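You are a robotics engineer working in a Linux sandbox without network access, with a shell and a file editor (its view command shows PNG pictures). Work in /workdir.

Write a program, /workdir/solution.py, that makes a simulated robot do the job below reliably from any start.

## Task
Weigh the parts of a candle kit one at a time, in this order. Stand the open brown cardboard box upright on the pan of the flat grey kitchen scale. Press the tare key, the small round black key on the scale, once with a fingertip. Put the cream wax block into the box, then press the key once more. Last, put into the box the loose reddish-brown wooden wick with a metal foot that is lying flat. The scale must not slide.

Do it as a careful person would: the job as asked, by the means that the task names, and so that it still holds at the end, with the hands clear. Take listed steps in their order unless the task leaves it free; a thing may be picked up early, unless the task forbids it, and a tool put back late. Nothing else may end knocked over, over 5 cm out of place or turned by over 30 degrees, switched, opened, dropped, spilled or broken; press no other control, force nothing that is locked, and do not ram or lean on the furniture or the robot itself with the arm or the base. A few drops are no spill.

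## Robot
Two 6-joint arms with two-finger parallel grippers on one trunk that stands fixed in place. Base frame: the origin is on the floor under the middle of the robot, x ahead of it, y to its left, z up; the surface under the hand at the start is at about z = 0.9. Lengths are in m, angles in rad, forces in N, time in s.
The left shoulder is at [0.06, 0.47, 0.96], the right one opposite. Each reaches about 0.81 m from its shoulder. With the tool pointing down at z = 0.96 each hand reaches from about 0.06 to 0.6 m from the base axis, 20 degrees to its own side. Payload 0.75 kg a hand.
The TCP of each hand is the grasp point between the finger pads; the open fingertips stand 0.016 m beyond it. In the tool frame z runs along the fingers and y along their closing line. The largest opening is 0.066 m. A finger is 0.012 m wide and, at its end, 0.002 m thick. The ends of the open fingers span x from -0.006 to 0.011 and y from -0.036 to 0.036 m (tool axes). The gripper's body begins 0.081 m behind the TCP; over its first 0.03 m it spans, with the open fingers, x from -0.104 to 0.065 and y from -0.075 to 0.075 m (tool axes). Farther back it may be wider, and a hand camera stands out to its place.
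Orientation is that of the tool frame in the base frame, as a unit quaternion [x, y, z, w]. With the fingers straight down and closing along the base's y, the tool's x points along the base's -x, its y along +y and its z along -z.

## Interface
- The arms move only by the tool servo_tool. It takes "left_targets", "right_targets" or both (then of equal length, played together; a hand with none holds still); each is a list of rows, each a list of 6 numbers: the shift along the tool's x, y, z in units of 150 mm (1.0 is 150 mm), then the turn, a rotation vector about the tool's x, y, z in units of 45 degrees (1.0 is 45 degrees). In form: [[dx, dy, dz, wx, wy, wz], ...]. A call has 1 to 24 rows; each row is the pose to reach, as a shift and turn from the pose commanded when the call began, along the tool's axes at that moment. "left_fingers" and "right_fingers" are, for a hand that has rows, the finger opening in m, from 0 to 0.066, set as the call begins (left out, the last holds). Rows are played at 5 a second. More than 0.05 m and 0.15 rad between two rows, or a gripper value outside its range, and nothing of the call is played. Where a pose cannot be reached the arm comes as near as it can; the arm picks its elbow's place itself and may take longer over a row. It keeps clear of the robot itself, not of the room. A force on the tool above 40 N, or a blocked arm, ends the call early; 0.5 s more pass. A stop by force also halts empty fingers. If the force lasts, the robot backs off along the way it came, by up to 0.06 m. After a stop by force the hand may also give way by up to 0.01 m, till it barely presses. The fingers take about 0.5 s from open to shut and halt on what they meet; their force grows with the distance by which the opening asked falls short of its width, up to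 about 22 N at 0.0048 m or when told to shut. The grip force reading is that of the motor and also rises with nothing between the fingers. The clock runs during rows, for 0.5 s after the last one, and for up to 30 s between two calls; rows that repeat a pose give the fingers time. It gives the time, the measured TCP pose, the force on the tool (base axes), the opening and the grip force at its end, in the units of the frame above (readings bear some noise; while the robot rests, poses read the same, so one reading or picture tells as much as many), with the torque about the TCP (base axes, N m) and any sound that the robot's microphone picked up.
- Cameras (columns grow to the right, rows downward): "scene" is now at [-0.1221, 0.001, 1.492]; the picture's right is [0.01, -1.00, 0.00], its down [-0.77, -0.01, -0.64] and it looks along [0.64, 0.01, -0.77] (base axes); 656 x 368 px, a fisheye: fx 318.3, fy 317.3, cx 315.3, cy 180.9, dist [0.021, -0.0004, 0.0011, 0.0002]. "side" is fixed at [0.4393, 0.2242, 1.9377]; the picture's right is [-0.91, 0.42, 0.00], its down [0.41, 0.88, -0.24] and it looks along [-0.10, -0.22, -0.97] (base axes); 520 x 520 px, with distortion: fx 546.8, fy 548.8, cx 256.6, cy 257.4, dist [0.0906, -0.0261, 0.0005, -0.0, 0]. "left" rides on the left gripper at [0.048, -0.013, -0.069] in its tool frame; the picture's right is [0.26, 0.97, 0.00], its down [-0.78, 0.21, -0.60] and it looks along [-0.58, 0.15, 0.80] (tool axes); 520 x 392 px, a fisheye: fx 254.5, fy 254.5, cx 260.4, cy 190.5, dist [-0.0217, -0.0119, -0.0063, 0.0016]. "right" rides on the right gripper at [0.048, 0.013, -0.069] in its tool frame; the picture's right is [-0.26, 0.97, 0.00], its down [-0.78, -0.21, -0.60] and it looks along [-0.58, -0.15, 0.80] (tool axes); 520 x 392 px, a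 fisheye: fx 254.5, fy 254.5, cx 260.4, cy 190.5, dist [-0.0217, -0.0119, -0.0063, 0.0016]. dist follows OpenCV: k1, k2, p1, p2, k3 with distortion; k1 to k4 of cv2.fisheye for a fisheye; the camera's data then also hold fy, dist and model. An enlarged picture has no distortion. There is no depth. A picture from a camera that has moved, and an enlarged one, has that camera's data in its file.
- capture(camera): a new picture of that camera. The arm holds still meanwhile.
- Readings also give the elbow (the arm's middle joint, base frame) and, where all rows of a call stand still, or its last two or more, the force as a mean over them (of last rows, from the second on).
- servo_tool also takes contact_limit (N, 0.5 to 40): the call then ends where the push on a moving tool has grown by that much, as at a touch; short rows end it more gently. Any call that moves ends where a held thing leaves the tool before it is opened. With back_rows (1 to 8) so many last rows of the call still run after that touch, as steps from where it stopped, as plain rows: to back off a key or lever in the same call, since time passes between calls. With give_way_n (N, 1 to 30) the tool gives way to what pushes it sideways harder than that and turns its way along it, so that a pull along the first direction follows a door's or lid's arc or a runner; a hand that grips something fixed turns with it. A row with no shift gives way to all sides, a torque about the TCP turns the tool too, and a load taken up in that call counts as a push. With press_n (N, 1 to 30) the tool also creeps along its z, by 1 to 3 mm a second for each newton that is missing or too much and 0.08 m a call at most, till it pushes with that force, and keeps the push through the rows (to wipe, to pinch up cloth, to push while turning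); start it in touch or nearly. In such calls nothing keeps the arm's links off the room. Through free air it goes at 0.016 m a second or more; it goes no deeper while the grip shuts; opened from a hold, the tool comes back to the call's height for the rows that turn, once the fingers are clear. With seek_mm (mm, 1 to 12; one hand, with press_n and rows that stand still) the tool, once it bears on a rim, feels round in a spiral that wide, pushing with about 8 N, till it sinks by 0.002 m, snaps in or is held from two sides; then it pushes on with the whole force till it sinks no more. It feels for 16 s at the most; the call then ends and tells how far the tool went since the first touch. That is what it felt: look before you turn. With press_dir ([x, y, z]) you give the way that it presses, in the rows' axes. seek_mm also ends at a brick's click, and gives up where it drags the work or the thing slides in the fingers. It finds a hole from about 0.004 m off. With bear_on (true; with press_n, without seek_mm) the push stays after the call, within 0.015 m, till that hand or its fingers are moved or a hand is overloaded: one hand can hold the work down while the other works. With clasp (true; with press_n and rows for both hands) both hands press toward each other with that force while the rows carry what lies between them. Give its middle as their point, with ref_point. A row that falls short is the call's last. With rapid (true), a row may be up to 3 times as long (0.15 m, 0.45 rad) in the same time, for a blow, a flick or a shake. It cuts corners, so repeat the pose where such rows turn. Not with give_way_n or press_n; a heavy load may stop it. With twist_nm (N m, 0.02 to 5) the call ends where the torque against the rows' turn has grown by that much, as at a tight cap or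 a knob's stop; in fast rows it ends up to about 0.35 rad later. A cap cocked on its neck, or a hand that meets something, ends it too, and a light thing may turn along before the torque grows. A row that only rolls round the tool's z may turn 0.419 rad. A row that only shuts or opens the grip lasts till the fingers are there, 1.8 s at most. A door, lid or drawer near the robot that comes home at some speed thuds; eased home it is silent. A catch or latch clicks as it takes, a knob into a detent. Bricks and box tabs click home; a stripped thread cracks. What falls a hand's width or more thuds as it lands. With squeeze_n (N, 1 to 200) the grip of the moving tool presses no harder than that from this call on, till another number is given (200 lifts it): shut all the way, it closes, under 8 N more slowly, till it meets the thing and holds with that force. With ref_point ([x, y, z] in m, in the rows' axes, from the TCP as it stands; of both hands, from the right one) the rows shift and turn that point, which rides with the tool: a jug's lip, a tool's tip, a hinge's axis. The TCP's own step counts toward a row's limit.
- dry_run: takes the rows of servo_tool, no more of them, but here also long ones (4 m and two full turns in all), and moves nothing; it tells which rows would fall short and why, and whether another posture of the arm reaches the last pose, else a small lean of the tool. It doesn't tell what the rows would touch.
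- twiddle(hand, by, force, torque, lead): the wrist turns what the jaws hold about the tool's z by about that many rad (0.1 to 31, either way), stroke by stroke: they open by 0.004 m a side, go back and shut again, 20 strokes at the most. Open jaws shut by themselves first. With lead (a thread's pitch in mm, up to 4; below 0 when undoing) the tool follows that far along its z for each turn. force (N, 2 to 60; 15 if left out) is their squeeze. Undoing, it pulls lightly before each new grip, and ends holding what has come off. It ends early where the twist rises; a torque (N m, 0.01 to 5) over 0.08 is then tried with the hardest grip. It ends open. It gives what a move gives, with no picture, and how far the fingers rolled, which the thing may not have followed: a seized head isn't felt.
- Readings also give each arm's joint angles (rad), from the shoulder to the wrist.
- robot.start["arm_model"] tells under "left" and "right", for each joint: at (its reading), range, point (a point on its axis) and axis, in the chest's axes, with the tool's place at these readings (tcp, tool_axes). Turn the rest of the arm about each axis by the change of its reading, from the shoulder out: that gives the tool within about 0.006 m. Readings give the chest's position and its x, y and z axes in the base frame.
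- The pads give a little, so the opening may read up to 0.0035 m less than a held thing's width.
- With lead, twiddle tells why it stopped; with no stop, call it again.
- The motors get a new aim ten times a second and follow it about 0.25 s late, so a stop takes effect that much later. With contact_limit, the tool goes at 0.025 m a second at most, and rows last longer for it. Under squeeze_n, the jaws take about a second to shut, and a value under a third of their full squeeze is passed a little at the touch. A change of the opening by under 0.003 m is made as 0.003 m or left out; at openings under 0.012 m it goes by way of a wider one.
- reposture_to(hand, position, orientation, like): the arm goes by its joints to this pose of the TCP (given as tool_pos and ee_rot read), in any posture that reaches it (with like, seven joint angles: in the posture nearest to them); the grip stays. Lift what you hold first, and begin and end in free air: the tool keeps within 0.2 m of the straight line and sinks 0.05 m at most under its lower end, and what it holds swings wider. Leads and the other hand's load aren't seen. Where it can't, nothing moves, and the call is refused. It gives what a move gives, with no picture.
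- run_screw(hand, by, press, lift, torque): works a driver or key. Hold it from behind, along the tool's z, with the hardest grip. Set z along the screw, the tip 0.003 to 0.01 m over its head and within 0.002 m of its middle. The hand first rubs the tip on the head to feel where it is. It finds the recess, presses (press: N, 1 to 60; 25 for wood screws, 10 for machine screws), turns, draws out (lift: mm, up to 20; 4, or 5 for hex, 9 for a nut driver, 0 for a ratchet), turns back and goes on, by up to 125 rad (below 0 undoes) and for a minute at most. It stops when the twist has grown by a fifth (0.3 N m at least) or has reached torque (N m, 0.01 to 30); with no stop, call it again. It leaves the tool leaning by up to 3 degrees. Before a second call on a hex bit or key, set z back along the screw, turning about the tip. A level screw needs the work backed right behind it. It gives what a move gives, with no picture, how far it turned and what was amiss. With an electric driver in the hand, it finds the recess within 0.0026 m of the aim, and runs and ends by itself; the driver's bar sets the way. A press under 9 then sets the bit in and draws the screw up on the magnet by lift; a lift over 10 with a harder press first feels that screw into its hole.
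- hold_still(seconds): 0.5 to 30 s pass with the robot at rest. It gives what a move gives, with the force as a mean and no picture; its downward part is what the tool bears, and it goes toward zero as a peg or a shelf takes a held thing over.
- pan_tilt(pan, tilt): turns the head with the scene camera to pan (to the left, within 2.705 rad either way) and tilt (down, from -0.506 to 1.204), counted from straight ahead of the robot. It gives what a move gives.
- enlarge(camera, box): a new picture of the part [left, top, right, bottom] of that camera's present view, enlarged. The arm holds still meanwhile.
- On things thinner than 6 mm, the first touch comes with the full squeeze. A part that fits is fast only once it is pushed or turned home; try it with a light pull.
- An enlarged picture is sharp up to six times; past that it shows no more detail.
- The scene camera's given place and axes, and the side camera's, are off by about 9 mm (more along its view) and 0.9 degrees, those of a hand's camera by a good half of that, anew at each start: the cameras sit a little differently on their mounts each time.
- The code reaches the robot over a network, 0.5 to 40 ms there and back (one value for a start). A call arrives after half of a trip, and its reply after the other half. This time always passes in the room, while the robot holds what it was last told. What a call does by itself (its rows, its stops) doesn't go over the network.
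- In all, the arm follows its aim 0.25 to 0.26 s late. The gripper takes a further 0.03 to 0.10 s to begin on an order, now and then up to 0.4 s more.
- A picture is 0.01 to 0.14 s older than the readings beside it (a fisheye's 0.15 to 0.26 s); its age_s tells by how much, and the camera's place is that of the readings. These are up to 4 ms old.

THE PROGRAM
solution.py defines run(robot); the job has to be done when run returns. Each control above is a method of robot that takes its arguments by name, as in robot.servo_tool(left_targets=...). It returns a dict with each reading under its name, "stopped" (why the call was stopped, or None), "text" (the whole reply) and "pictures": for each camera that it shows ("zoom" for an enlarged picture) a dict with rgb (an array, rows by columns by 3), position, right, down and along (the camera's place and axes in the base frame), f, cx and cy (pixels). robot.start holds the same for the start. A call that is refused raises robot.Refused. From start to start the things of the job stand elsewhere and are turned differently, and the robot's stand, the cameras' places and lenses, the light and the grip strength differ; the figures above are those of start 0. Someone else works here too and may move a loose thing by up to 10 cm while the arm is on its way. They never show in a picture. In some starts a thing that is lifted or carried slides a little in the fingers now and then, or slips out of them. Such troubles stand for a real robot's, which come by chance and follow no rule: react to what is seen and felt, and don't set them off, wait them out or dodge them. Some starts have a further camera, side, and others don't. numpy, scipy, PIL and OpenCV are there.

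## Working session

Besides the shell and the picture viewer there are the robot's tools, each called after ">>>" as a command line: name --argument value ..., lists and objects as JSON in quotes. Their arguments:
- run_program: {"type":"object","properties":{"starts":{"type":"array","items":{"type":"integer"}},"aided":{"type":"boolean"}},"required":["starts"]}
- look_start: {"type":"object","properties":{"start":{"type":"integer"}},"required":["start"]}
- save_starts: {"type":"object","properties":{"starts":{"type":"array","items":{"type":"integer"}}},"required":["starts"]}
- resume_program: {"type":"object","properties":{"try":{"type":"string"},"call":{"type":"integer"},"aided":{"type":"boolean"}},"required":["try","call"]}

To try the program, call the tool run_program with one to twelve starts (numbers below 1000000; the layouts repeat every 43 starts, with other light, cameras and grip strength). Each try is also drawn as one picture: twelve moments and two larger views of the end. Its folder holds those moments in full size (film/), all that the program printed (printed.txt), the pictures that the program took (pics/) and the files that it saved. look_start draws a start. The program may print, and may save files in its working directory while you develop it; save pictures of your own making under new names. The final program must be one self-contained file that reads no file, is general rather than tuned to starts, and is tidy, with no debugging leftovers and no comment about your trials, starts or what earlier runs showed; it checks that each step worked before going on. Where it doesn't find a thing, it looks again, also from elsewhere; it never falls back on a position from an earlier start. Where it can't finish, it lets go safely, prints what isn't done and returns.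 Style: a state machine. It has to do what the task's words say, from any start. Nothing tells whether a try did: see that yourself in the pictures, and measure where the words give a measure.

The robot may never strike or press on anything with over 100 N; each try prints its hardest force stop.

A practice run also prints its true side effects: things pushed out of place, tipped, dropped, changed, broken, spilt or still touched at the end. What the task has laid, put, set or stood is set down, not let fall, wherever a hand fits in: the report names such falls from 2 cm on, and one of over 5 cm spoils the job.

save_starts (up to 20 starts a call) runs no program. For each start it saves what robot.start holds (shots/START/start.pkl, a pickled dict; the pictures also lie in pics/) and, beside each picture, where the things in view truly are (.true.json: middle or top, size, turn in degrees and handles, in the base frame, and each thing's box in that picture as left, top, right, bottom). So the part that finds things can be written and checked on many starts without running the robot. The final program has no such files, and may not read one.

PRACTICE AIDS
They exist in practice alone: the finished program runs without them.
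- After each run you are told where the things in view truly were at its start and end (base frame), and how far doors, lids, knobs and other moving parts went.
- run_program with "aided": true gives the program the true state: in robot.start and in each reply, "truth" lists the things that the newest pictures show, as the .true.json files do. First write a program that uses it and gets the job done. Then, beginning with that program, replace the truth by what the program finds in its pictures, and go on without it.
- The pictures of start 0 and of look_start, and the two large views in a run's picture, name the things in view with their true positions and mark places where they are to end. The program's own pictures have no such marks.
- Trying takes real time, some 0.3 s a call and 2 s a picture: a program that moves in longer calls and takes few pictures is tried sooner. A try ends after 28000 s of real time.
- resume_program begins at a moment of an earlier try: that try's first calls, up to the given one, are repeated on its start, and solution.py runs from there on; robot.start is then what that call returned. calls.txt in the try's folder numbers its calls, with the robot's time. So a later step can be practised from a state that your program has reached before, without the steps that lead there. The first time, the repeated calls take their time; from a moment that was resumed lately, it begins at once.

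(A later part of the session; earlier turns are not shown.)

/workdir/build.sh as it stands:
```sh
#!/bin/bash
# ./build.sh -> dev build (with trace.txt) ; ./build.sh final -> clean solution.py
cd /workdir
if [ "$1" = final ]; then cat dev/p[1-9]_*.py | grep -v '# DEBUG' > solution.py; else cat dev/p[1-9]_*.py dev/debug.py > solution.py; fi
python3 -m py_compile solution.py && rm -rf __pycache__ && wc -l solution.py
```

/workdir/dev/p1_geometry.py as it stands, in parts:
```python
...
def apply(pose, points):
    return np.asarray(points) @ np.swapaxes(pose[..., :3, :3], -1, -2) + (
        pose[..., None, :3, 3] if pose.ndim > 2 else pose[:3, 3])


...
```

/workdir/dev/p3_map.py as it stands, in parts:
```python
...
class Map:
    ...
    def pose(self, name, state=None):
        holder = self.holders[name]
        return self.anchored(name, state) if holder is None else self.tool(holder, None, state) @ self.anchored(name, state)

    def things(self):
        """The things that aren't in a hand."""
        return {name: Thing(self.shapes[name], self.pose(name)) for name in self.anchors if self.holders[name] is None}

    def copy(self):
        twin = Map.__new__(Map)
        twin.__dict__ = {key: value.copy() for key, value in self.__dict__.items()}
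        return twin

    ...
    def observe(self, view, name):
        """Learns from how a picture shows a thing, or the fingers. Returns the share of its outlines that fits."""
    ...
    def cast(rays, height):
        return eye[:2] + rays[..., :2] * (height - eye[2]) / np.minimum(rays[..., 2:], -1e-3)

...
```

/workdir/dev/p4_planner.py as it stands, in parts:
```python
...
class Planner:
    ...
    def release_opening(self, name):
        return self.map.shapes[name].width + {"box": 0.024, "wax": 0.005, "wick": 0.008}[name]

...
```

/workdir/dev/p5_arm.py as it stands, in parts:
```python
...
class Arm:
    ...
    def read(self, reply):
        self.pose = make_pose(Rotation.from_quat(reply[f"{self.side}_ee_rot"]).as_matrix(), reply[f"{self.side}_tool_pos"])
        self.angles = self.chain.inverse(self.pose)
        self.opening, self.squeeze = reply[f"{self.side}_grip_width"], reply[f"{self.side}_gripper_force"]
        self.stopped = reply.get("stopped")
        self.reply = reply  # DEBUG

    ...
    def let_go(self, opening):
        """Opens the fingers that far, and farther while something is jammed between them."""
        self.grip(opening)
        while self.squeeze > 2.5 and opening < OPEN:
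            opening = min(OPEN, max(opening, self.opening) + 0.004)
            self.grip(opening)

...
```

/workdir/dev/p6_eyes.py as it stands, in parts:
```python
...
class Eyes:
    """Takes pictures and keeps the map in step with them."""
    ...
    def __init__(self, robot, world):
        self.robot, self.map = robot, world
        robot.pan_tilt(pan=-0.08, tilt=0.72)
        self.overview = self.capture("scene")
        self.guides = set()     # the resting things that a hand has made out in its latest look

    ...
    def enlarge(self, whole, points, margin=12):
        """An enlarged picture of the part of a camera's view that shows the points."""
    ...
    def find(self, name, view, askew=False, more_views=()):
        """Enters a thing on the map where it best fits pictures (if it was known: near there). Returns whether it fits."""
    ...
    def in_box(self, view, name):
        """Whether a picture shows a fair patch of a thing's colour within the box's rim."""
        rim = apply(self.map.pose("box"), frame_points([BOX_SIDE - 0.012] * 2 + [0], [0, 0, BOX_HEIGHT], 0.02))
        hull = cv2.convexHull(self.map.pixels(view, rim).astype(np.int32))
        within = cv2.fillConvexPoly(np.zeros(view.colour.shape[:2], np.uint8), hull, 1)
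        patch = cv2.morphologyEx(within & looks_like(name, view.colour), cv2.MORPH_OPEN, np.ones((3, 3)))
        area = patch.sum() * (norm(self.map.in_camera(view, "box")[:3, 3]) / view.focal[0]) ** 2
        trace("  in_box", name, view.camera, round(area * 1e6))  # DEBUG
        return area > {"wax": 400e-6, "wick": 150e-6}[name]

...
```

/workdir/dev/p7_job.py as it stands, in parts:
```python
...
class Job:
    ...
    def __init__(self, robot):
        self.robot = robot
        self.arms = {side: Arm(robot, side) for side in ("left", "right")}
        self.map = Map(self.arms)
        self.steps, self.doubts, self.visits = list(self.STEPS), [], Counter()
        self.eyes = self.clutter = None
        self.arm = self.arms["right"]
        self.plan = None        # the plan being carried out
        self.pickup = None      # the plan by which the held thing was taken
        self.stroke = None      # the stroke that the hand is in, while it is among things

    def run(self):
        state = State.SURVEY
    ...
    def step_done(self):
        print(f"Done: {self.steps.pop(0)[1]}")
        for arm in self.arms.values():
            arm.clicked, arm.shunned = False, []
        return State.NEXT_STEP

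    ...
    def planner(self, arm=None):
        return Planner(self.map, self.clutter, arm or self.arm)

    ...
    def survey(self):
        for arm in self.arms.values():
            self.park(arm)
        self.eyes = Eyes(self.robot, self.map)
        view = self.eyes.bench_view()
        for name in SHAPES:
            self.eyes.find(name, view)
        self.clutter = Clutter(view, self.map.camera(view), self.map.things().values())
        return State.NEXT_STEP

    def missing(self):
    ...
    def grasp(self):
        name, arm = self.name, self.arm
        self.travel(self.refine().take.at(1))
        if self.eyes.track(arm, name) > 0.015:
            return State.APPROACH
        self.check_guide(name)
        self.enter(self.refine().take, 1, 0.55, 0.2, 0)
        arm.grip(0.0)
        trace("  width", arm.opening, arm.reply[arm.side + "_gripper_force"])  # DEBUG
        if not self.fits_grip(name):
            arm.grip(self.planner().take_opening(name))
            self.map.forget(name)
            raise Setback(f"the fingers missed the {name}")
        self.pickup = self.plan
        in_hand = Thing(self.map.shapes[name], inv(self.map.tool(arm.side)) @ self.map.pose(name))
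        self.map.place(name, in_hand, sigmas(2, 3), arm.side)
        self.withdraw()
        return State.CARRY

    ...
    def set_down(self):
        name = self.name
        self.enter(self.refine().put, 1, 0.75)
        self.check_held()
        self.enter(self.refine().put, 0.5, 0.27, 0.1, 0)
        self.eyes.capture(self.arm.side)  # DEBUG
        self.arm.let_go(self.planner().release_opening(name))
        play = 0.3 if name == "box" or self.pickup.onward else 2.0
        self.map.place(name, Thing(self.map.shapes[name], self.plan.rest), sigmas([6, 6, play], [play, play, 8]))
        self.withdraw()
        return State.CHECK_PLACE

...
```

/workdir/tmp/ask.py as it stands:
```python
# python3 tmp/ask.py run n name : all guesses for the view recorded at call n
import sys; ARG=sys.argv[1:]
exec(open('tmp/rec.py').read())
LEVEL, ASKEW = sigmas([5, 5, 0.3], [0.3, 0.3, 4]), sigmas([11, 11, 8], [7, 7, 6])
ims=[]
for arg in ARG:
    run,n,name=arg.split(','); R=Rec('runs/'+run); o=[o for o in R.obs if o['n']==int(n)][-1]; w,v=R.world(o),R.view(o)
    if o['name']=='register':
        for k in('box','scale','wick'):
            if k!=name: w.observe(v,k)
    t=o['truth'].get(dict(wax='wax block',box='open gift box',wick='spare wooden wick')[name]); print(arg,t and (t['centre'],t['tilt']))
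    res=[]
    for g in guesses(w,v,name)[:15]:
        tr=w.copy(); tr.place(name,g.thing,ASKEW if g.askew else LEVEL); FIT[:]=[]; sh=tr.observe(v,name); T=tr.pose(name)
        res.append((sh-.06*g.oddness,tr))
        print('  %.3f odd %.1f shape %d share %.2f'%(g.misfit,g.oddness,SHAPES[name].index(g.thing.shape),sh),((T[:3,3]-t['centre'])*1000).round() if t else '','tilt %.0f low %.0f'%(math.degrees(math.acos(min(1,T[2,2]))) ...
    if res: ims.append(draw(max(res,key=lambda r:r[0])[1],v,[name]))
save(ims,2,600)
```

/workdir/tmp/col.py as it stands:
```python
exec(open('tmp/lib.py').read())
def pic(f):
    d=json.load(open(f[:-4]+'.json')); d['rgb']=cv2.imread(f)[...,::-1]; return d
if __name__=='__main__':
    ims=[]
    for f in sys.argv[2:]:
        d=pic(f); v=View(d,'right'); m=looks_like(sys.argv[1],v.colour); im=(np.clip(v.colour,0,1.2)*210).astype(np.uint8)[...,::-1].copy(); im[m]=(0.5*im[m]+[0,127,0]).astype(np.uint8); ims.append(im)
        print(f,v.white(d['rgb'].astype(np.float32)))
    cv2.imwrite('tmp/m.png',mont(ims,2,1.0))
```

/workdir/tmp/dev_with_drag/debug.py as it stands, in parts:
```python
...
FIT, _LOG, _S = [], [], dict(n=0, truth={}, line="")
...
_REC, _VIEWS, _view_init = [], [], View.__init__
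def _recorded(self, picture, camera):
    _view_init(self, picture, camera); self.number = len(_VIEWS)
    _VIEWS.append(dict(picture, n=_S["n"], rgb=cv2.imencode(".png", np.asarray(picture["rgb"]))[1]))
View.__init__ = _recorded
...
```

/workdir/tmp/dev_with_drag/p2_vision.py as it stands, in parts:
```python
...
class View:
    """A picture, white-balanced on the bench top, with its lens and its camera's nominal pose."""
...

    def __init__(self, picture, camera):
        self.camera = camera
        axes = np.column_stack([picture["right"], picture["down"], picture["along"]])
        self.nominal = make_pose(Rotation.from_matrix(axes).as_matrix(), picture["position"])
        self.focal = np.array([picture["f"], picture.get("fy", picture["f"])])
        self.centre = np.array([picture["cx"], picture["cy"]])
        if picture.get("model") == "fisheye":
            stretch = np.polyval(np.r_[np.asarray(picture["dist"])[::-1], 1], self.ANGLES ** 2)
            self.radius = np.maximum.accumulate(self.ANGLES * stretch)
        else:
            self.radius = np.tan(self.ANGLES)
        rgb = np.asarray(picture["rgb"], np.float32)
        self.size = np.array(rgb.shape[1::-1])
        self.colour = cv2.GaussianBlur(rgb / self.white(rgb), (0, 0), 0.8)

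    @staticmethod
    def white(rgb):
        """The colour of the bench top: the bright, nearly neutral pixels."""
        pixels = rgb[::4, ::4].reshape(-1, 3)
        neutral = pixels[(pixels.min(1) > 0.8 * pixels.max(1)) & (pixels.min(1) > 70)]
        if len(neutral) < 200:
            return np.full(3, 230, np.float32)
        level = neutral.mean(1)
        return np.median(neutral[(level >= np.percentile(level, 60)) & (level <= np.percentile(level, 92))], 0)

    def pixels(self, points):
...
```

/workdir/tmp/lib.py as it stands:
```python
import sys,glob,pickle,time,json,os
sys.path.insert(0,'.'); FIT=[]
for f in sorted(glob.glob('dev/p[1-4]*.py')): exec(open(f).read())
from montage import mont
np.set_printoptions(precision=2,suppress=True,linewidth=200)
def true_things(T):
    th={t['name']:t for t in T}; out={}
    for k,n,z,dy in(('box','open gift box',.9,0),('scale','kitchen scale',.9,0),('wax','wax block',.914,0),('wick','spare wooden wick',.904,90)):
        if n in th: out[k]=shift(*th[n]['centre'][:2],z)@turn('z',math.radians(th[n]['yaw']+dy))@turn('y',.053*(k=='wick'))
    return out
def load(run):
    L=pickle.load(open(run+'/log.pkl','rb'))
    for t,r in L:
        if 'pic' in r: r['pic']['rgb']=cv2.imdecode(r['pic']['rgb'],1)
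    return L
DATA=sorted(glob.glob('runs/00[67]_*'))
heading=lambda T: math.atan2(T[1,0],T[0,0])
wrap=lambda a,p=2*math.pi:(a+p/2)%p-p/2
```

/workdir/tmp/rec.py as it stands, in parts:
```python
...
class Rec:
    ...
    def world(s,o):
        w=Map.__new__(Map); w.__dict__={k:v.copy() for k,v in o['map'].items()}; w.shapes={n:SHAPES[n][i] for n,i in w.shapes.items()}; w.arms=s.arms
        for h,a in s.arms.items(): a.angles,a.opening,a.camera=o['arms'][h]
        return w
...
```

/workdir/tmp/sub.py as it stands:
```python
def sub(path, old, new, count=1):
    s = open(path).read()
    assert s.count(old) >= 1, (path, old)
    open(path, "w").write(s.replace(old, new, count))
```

```bash
cd /workdir && cat > tmp/wb2.py <<'E'
import pickle,cv2,numpy as np,glob,sys
np.set_printoptions(precision=3,suppress=True,linewidth=200)
def ref(neutral):
    level = neutral.mean(1)
    return np.median(neutral[(level >= np.percentile(level, 60)) & (level <= np.percentile(level, 92))], 0)
def whites(rgb):
    pixels = rgb[::4, ::4].reshape(-1, 3)
    neutral = pixels[(pixels.min(1) > 0.8 * pixels.max(1)) & (pixels.min(1) > 70)]
    if len(neutral)<200: return None
    un=neutral[neutral.max(1)<250]
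    a=ref(neutral); b=ref(un) if len(un)>200 else a
    return np.r_[(a/a[1])[[0,2]],(b/b[1])[[0,2]],(neutral.max(1)>=253).mean()]
E={'hand':[], 'scene':[]}
for run in sorted(glob.glob('runs/02[058]_start*')):
    try: obs,pics=pickle.load(open(run+'/rec.pkl','rb'))
    except: continue
    cam={o['view']:o['camera'] for o in obs}; W={}
    for k,p in enumerate(pics):
        if k in cam:
            w=whites(cv2.imdecode(p['rgb'],1).astype(np.float32))
            if w is not None: W.setdefault(cam[k],[]).append(w)
    for c,w in W.items():
        w=np.array(w); good=w[:,4]<0.05
        if good.sum()<3: print(run,c,'mostly clipped',good.sum(),len(w)); continue
        t=np.median(w[good,:2],0)
        E['scene' if c=='scene' else 'hand']+=[[np.abs(x[:2]-t).max(),np.abs(x[2:4]-t).max(),x[4]] for x in w]
for k,e in E.items():
    e=np.array(e); c=e[:,2]>0.1
    print(k,len(e),'clipped',c.sum())
    for m,n in((c,'clipped'),(~c,'other')):
        if m.any(): print('  ',n,'old',np.percentile(e[m,0],[50,90,99,100]),'new',np.percentile(e[m,1],[50,90,99,100]))
E
time python3 tmp/wb2.py
```

```text
runs/020_start101 left mostly clipped 2 16
runs/020_start99 left mostly clipped 2 6
runs/028_start142 left mostly clipped 2 8
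runs/028_start145 left mostly clipped 2 18
runs/028_start166 left mostly clipped 1 6
hand 984 clipped 47
   clipped old [0.009 0.018 0.067 0.069] new [0.009 0.031 0.046 0.048]
   other old [0.005 0.014 0.075 0.098] new [0.005 0.015 0.075 0.108]
scene 1266 clipped 0
   other old [0.005 0.008 0.014 0.025] new [0.005 0.008 0.014 0.025]
real	0m45.361s
user	0m41.414s
sys	0m1.206s
```

```bash
cd /workdir && cp -r dev tmp/dev_before_cast && cat tmp/sub.py && head -30 tmp/rp.py && grep -n "View(" dev/*.py tmp/rp.py tmp/rec.py tmp/ask.py tmp/lib.py | cut -c1-170
```

```text
def sub(path, old, new, count=1):
    s = open(path).read()
    assert s.count(old) >= 1, (path, old)
    open(path, "w").write(s.replace(old, new, count))
__name__='x'
exec(open('tmp/col.py').read())
class FakeArm:
    def __init__(s,start,side):
        s.side=side; s.chain=Kinematics(start,side); s.opening=0.066; s.shunned=[]
        s.angles=s.chain.inverse(make_pose(Rotation.from_quat(start[side+'_ee_rot']).as_matrix(),start[side+'_tool_pos']))
        p=pickle.load(open('shots/0/start.pkl','rb')); T=make_pose(Rotation.from_quat(p[side+'_ee_rot']).as_matrix(),p[side+'_tool_pos'])
        s.camera=inv(T)@View(p['pictures'][side],side).nominal; s.body=body_points(np.sign(s.camera[1,3]))
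def draw(w,v,names,im=None,col=(0,0,255)):
    if im is None: im=(np.clip(v.colour,0,1.2)*210).astype(np.uint8)[...,::-1].copy()
    for n in names:
        for o in (finger_outlines(w.arms[v.camera].opening) if n=='fingers' else w.shapes[n].outlines):
            for p in o.rim(v,w.in_camera(v,n))[2]:
                if np.abs(p).max()<2000: cv2.circle(im,tuple(int(round(x)) for x in p),1,col,-1)
    return im
dev/p5_arm.py:20:        self.camera = inv(self.pose) @ View(robot.start["pictures"][side], side).nominal
dev/p6_eyes.py:19:        return View(self.robot.capture(camera=camera)["pictures"][camera], camera)
dev/p6_eyes.py:28:        return View(self.robot.enlarge(camera=whole.camera, box=box)["pictures"]["zoom"], whole.camera)
tmp/rp.py:8:        s.camera=inv(T)@View(p['pictures'][side],side).nominal; s.body=body_points(np.sign(s.camera[1,3]))
tmp/rec.py:8:            p=dict(s.pics[o['view']]); p['rgb']=cv2.imdecode(p['rgb'],1); s.cache={o['view']:View(p,o['camera'])}
```

```bash
cd /workdir && cat > tmp/e1.py <<'E'
exec(open('tmp/sub.py').read())
sub('dev/p2_vision.py','''    def __init__(self, picture, camera):
        self.camera = camera''','''    def __init__(self, picture, camera, casts):
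        self.camera = camera''')
sub('dev/p2_vision.py','''        self.colour = cv2.GaussianBlur(rgb / self.white(rgb), (0, 0), 0.8)

    @staticmethod
    def white(rgb):
        """The colour of the bench top: the bright, nearly neutral pixels."""
        pixels = rgb[::4, ::4].reshape(-1, 3)
        neutral = pixels[(pixels.min(1) > 0.8 * pixels.max(1)) & (pixels.min(1) > 70)]
        if len(neutral) < 200:
            return np.full(3, 230, np.float32)
        level = neutral.mean(1)
        return np.median(neutral[(level >= np.percentile(level, 60)) & (level <= np.percentile(level, 92))], 0)
''','''        white = self.white(rgb, casts)
        self.colour = cv2.GaussianBlur(np.minimum(rgb / white, 255 / white.max()), (0, 0), 0.8)

    @staticmethod
    def white(rgb, casts):
        """The colour of the bench top: that of the bright, nearly neutral pixels, kept near the camera's usual cast.

        Adds the picture's cast to the camera's list of casts, unless the bench is burnt out."""
        pixels = rgb[::4, ::4].reshape(-1, 3)
        neutral = pixels[(pixels.min(1) > 0.8 * pixels.max(1)) & (pixels.min(1) > 70)]
        white = np.full(3, 230, np.float32)
        if len(neutral) >= 200:
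            level = neutral.mean(1)
            white = np.median(neutral[(level >= np.percentile(level, 60)) & (level <= np.percentile(level, 92))], 0)
            casts += [white / white.mean()] * int(white.max() < 250)
        usual = np.median(casts or [white / white.mean()], 0)
        return white.mean() * np.clip(white / white.mean(), usual - 0.012, usual + 0.012)
''')
sub('dev/p5_arm.py','View(robot.start["pictures"][side], side).nominal','View(robot.start["pictures"][side], side, self.casts).nominal')
sub('dev/p5_arm.py','''        self.camera = inv(self.pose)''','''        self.casts = []         # the colour casts of the hand camera's pictures
        self.camera = inv(self.pose)''')
sub('dev/p6_eyes.py','''        self.robot, self.map = robot, world
''','''        self.robot, self.map = robot, world
        self.casts = {"scene": [], **{side: arm.casts for side, arm in world.arms.items()}}
''')
sub('dev/p6_eyes.py','["pictures"][camera], camera)','["pictures"][camera], camera, self.casts[camera])')
sub('dev/p6_eyes.py','''        return View(self.robot.enlarge(camera=whole.camera, box=box)["pictures"]["zoom"], whole.camera)''',
'''        picture = self.robot.enlarge(camera=whole.camera, box=box)["pictures"]["zoom"]
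        return View(picture, whole.camera, self.casts[whole.camera])''')
sub('dev/debug.py','''def _recorded(self, picture, camera):
    _view_init(self, picture, camera); self.number = len(_VIEWS)
    _VIEWS.append(dict(picture, n=_S["n"],''','''def _recorded(self, picture, camera, casts):
    old = list(casts); _view_init(self, picture, camera, casts); self.number = len(_VIEWS)
    _VIEWS.append(dict(picture, n=_S["n"], casts=old,''')
sub('tmp/rp.py',"View(p['pictures'][side],side)","View(p['pictures'][side],side,[])")
sub('tmp/rec.py',"View(p,o['camera'])","View(p,o['camera'],list(p.get('casts',[])))")
E
python3 tmp/e1.py && ./build.sh && head -12 tmp/col.py
cat > tmp/wb3.py <<'E'
exec(open('tmp/rec.py').read())
import glob,sys
class Ey(Eyes):
    def __init__(s,w): s.map=w
def reg(w,v):
    out={}
    for n in list(w.things())+[n for n in w.anchors if w.holders[n]]+['fingers']:
        out[n]=w.copy().observe(v,n)
    return out
tot=0
for run in sorted(glob.glob(sys.argv[1])):
    try: R=Rec(run)
    except Exception as e: continue
    cam={o['view']:o['camera'] for o in R.obs}; cam[0],cam[1]='left','right'
    casts={'left':[],'right':[]}; regs={o['view']:o for o in R.obs if o['name']=='register'}
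    for k,p in enumerate(R.pics):
        if cam.get(k) not in casts: continue
        p=dict(p,rgb=cv2.imdecode(p['rgb'],1)); rgb=p['rgb'].astype(np.float32)
        a=View.white(rgb,[]); b=View.white(rgb,list(casts[cam[k]])); v=View(p,cam[k],casts[cam[k]]); tot+=1
        if k in regs and (np.abs(a/b-1).max()>0.006 or a.max()>245):
            old=View(p,cam[k],[]); old.colour=cv2.GaussianBlur(rgb/a,(0,0),0.8)
            w=R.world(regs[k]); r0,r1=reg(w,old),reg(w,v)
            d={n:(round(r0[n],2),round(r1[n],2)) for n in r0 if abs(r0[n]-r1[n])>0.06}
            print(run[5:],p['n'],cam[k],np.round(a/b,3).tolist().__repr__()[:0],'%.3f'%np.abs(a/b-1).max(),int(a.max()),d,flush=True)
print(tot)
E
(python3 tmp/wb3.py 'runs/028*' > tmp/o1.txt 2>&1 &  python3 tmp/wb3.py 'runs/02[05]*' > tmp/o2.txt 2>&1; wait); wc -l tmp/o1.txt tmp/o2.txt; grep -hv '{}' tmp/o1.txt tmp/o2.txt | cut -c1-200 | tail -50
```

```text
1800 solution.py
exec(open('tmp/lib.py').read())
def pic(f):
    d=json.load(open(f[:-4]+'.json')); d['rgb']=cv2.imread(f)[...,::-1]; return d
if __name__=='__main__':
    ims=[]
    for f in sys.argv[2:]:
        d=pic(f); v=View(d,'right'); m=looks_like(sys.argv[1],v.colour); im=(np.clip(v.colour,0,1.2)*210).astype(np.uint8)[...,::-1].copy(); im[m]=(0.5*im[m]+[0,127,0]).astype(np.uint8); ims.append(im)
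        print(f,v.white(d['rgb'].astype(np.float32)))
    cv2.imwrite('tmp/m.png',mont(ims,2,1.0))
  5 tmp/o1.txt
  5 tmp/o2.txt
 10 total
Traceback (most recent call last):
  File "/workdir/tmp/wb3.py", line 3, in <module>
    class Ey(Eyes):
             ^^^^
NameError: name 'Eyes' is not defined. Did you mean: 'Edges'?
Traceback (most recent call last):
  File "/workdir/tmp/wb3.py", line 3, in <module>
    class Ey(Eyes):
             ^^^^
NameError: name 'Eyes' is not defined. Did you mean: 'Edges'?
```

```bash
cd /workdir && sed -i '/^class Ey/,+1d' tmp/wb3.py && sed -i "s/View(d,'right')/View(d,'right',[])/" tmp/col.py && (OMP_NUM_THREADS=1 python3 tmp/wb3.py 'runs/028*' > tmp/o1.txt 2>&1 &  OMP_NUM_THREADS=1 python3 tmp/wb3.py 'runs/02[05]*' > tmp/o2.txt 2>&1; wait); wc -l tmp/o1.txt tmp/o2.txt; grep -hv '{}' tmp/o1.txt tmp/o2.txt | cut -c1-200 | tail -50
```

```text
  50 tmp/o1.txt
  22 tmp/o2.txt
  72 total
028_start139 22 left  0.000 248 {'wax': (0.81, 0.69)}
028_start139 29 left  0.027 254 {'box': (0.0, 0.41), 'fingers': (0.33, 0.4)}
028_start139 67 left  0.022 254 {'fingers': (0.36, 0.78)}
028_start146 174 left  0.049 187 {'box': (0.0, 0.29), 'wax': (0.0, 0.74)}
028_start146 180 left  0.052 195 {'wax': (0.0, 0.79)}
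028_start166 121 right  0.039 179 {'box': (0.0, 0.38), 'wax': (0.0, 0.69)}
028_start166 126 right  0.061 186 {'wax': (0.0, 0.67)}
028_start175 160 right  0.048 216 {'box': (0.0, 0.26), 'wax': (0.0, 0.53)}
028_start175 165 right  0.044 221 {'box': (0.0, 0.32), 'wax': (0.0, 0.54), 'fingers': (0.0, 0.32)}
422
020_start101 48 left  0.000 246 {'wax': (0.81, 0.93)}
020_start101 114 left  0.012 253 {'box': (0.28, 0.36)}
020_start95 92 right  0.026 163 {'wax': (0.0, 0.82), 'fingers': (0.32, 0.0)}
025_start116 91 right  0.024 183 {'wax': (0.0, 0.54)}
687
```

```bash
cd /workdir && cat > tmp/e2.py <<'E'
exec(open('tmp/sub.py').read())
sub('dev/p2_vision.py','''            casts += [white / white.mean()] * int(white.max() < 250)
''','''            if white.max() < 250:
                casts.append(white / white.mean())
''')
E
python3 tmp/e2.py && ./build.sh
cat > tmp/inbox.py <<'E'
exec(open('tmp/rec.py').read())
exec(open('dev/p6_eyes.py').read())
import glob,sys
trace=lambda *a: L.append(a[-1])
res={'wax':[], 'wick':[]}
for run in sorted(glob.glob(sys.argv[1])):
    try: R=Rec(run)
    except Exception as e: continue
    cam={o['view']:o['camera'] for o in R.obs}; cam[0],cam[1]='left','right'
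    casts={'left':[],'right':[],'scene':[]}; regs={o['view']:o for o in R.obs}
    for k,p in enumerate(R.pics):
        if cam.get(k) not in casts: continue
        v=View(dict(p,rgb=cv2.imdecode(p['rgb'],1)),cam[k],casts[cam[k]])
        if k not in regs: continue
        w=R.world(regs[k])
        if 'box' not in w.things() or w.pose('box')[2,3]<0.91: continue
        e=Eyes.__new__(Eyes); e.map=w
        for n in res:
            if n in w.things() and norm((w.pose(n)-w.pose('box'))[:2,3])>0.1 and not any(w.holders[h] for h in w.anchors):
                px=w.pixels(v,apply(w.pose('box'),np.array([[0,0,0.09]])))[0]
                if (np.abs(px-v.size/2)<v.size/2).all():
                    L=[]; e.in_box(v,n); res[n].append((L[0],run[5:],p['n'],cam[k]))
for n,r in res.items(): print(n,len(r),sorted(r)[::-1][:10])
E
(OMP_NUM_THREADS=1 python3 tmp/inbox.py 'runs/028*' > tmp/o1.txt 2>&1 &  OMP_NUM_THREADS=1 python3 tmp/inbox.py 'runs/02[05]*' > tmp/o2.txt 2>&1; wait); cat tmp/o1.txt tmp/o2.txt; grep -h "in_box" runs/02[058]*/trace.txt | sort -k2,3 -k4n | awk '{k=$2" "$3; a[k]=a[k]" "$4} END{for(k in a) print k":"a[k]}'
```

```text
1801 solution.py
wax 106 [(88, '028_start146', 43, 'left'), (0, '028_start175', 145, 'right'), (0, '028_start175', 140, 'right'), (0, '028_start175', 139, 'scene'), (0, '028_start175', 113, 'right'), (0, '028_start175', 112, 'scene'), (0, '028_start175', 110, 'right'), (0, '028_start175', 109, 'scene'), (0, '028_start175', 56, 'right'), (0, '028_start175', 53, 'right')]
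wick 204 [(8, '028_start145', 53, 'left'), (5, '028_start166', 43, 'left'), (2, '028_start139', 66, 'scene'), (1, '028_start147', 39, 'scene'), (1, '028_start139', 151, 'scene'), (1, '028_start139', 147, 'scene'), (1, '028_start139', 73, 'scene'), (1, '028_start139', 69, 'scene'), (0, '028_start175', 212, 'right'), (0, '028_start175', 209, 'right')]
wax 184 [(0, '025_start124', 82, 'right'), (0, '025_start124', 79, 'right'), (0, '025_start124', 63, 'right'), (0, '025_start124', 61, 'right'), (0, '025_start124', 60, 'scene'), (0, '025_start124', 57, 'right'), (0, '025_start124', 56, 'scene'), (0, '025_start124', 52, 'left'), (0, '025_start124', 51, 'scene'), (0, '025_start122', 51, 'right')]
wick 351 [(12, '020_start95', 44, 'scene'), (7, '020_start95', 100, 'scene'), (6, '025_start124', 52, 'left'), (6, '025_start115', 95, 'right'), (5, '025_start115', 40, 'left'), (5, '020_start95', 69, 'scene'), (5, '020_start95', 51, 'scene'), (4, '020_start95', 109, 'scene'), (2, '020_start104', 103, 'scene'), (2, '020_start102', 45, 'scene')]
wax left: 1739 2802
wick right: 0 0 8 195 269 288 315 332 488 542 618 716 733 743 858 910 1109 1592 1772 2011 2017 2034 2074 2077 2090 2130 2135 2163 2167 2195 2208 2224 2231 2238
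wax scene: 286 303 356 583 649 680 711 765 806 813 823 826 865 925 946 993 1012 1014 1032 1062 1068 1100 1102 1108 1209 1231 1259 1267 1424 1539 1571 1670 2106 2274
wick scene: 143 180 287 307 315 332 354 380 381 385 406 412 421 438 444 451 460 489 525 549 570 589 597 609 612 652 692 747 765 777 848 863 867 888
wax right: 0 0 40 2054 2167 2478 2594 2599 2608 2609 2696 2728 2764 2856 2913 2961 2974 2990 3419 3437 3491 3494 3543 3576 3637 3740 3784 3811 3832 3859 4009 4060 4071 4144 4272
```

```bash
cd /workdir && cat > tmp/e3.py <<'E'
exec(open('tmp/sub.py').read())
sub('dev/p6_eyes.py','{"wax": 400e-6, "wick": 150e-6}','{"wax": 250e-6, "wick": 100e-6}')
sub('dev/p7_job.py','''        self.stroke = None      # the stroke that the hand is in, while it is among things
''','''        self.stroke = None      # the stroke that the hand is in, while it is among things
        self.released = False   # whether the thing last taken has been let go on purpose
''')
sub('dev/p7_job.py','''                eyes.find(name, view)
                return self.step_done()''','''                eyes.find(name, view)
                if not self.released:
                    self.doubts.append(f"the {name} lies in the box, but was not set down there")
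                return self.step_done()''')
sub('dev/p7_job.py','''        self.pickup = self.plan
        in_hand''','''        self.pickup, self.released = self.plan, False
        in_hand''')
sub('dev/p7_job.py','''        self.arm.let_go(self.planner().release_opening(name))
''','''        self.arm.let_go(self.planner().release_opening(name))
        self.released = True
''')
E
python3 tmp/e3.py && ./build.sh
```

```text
1805 solution.py
```

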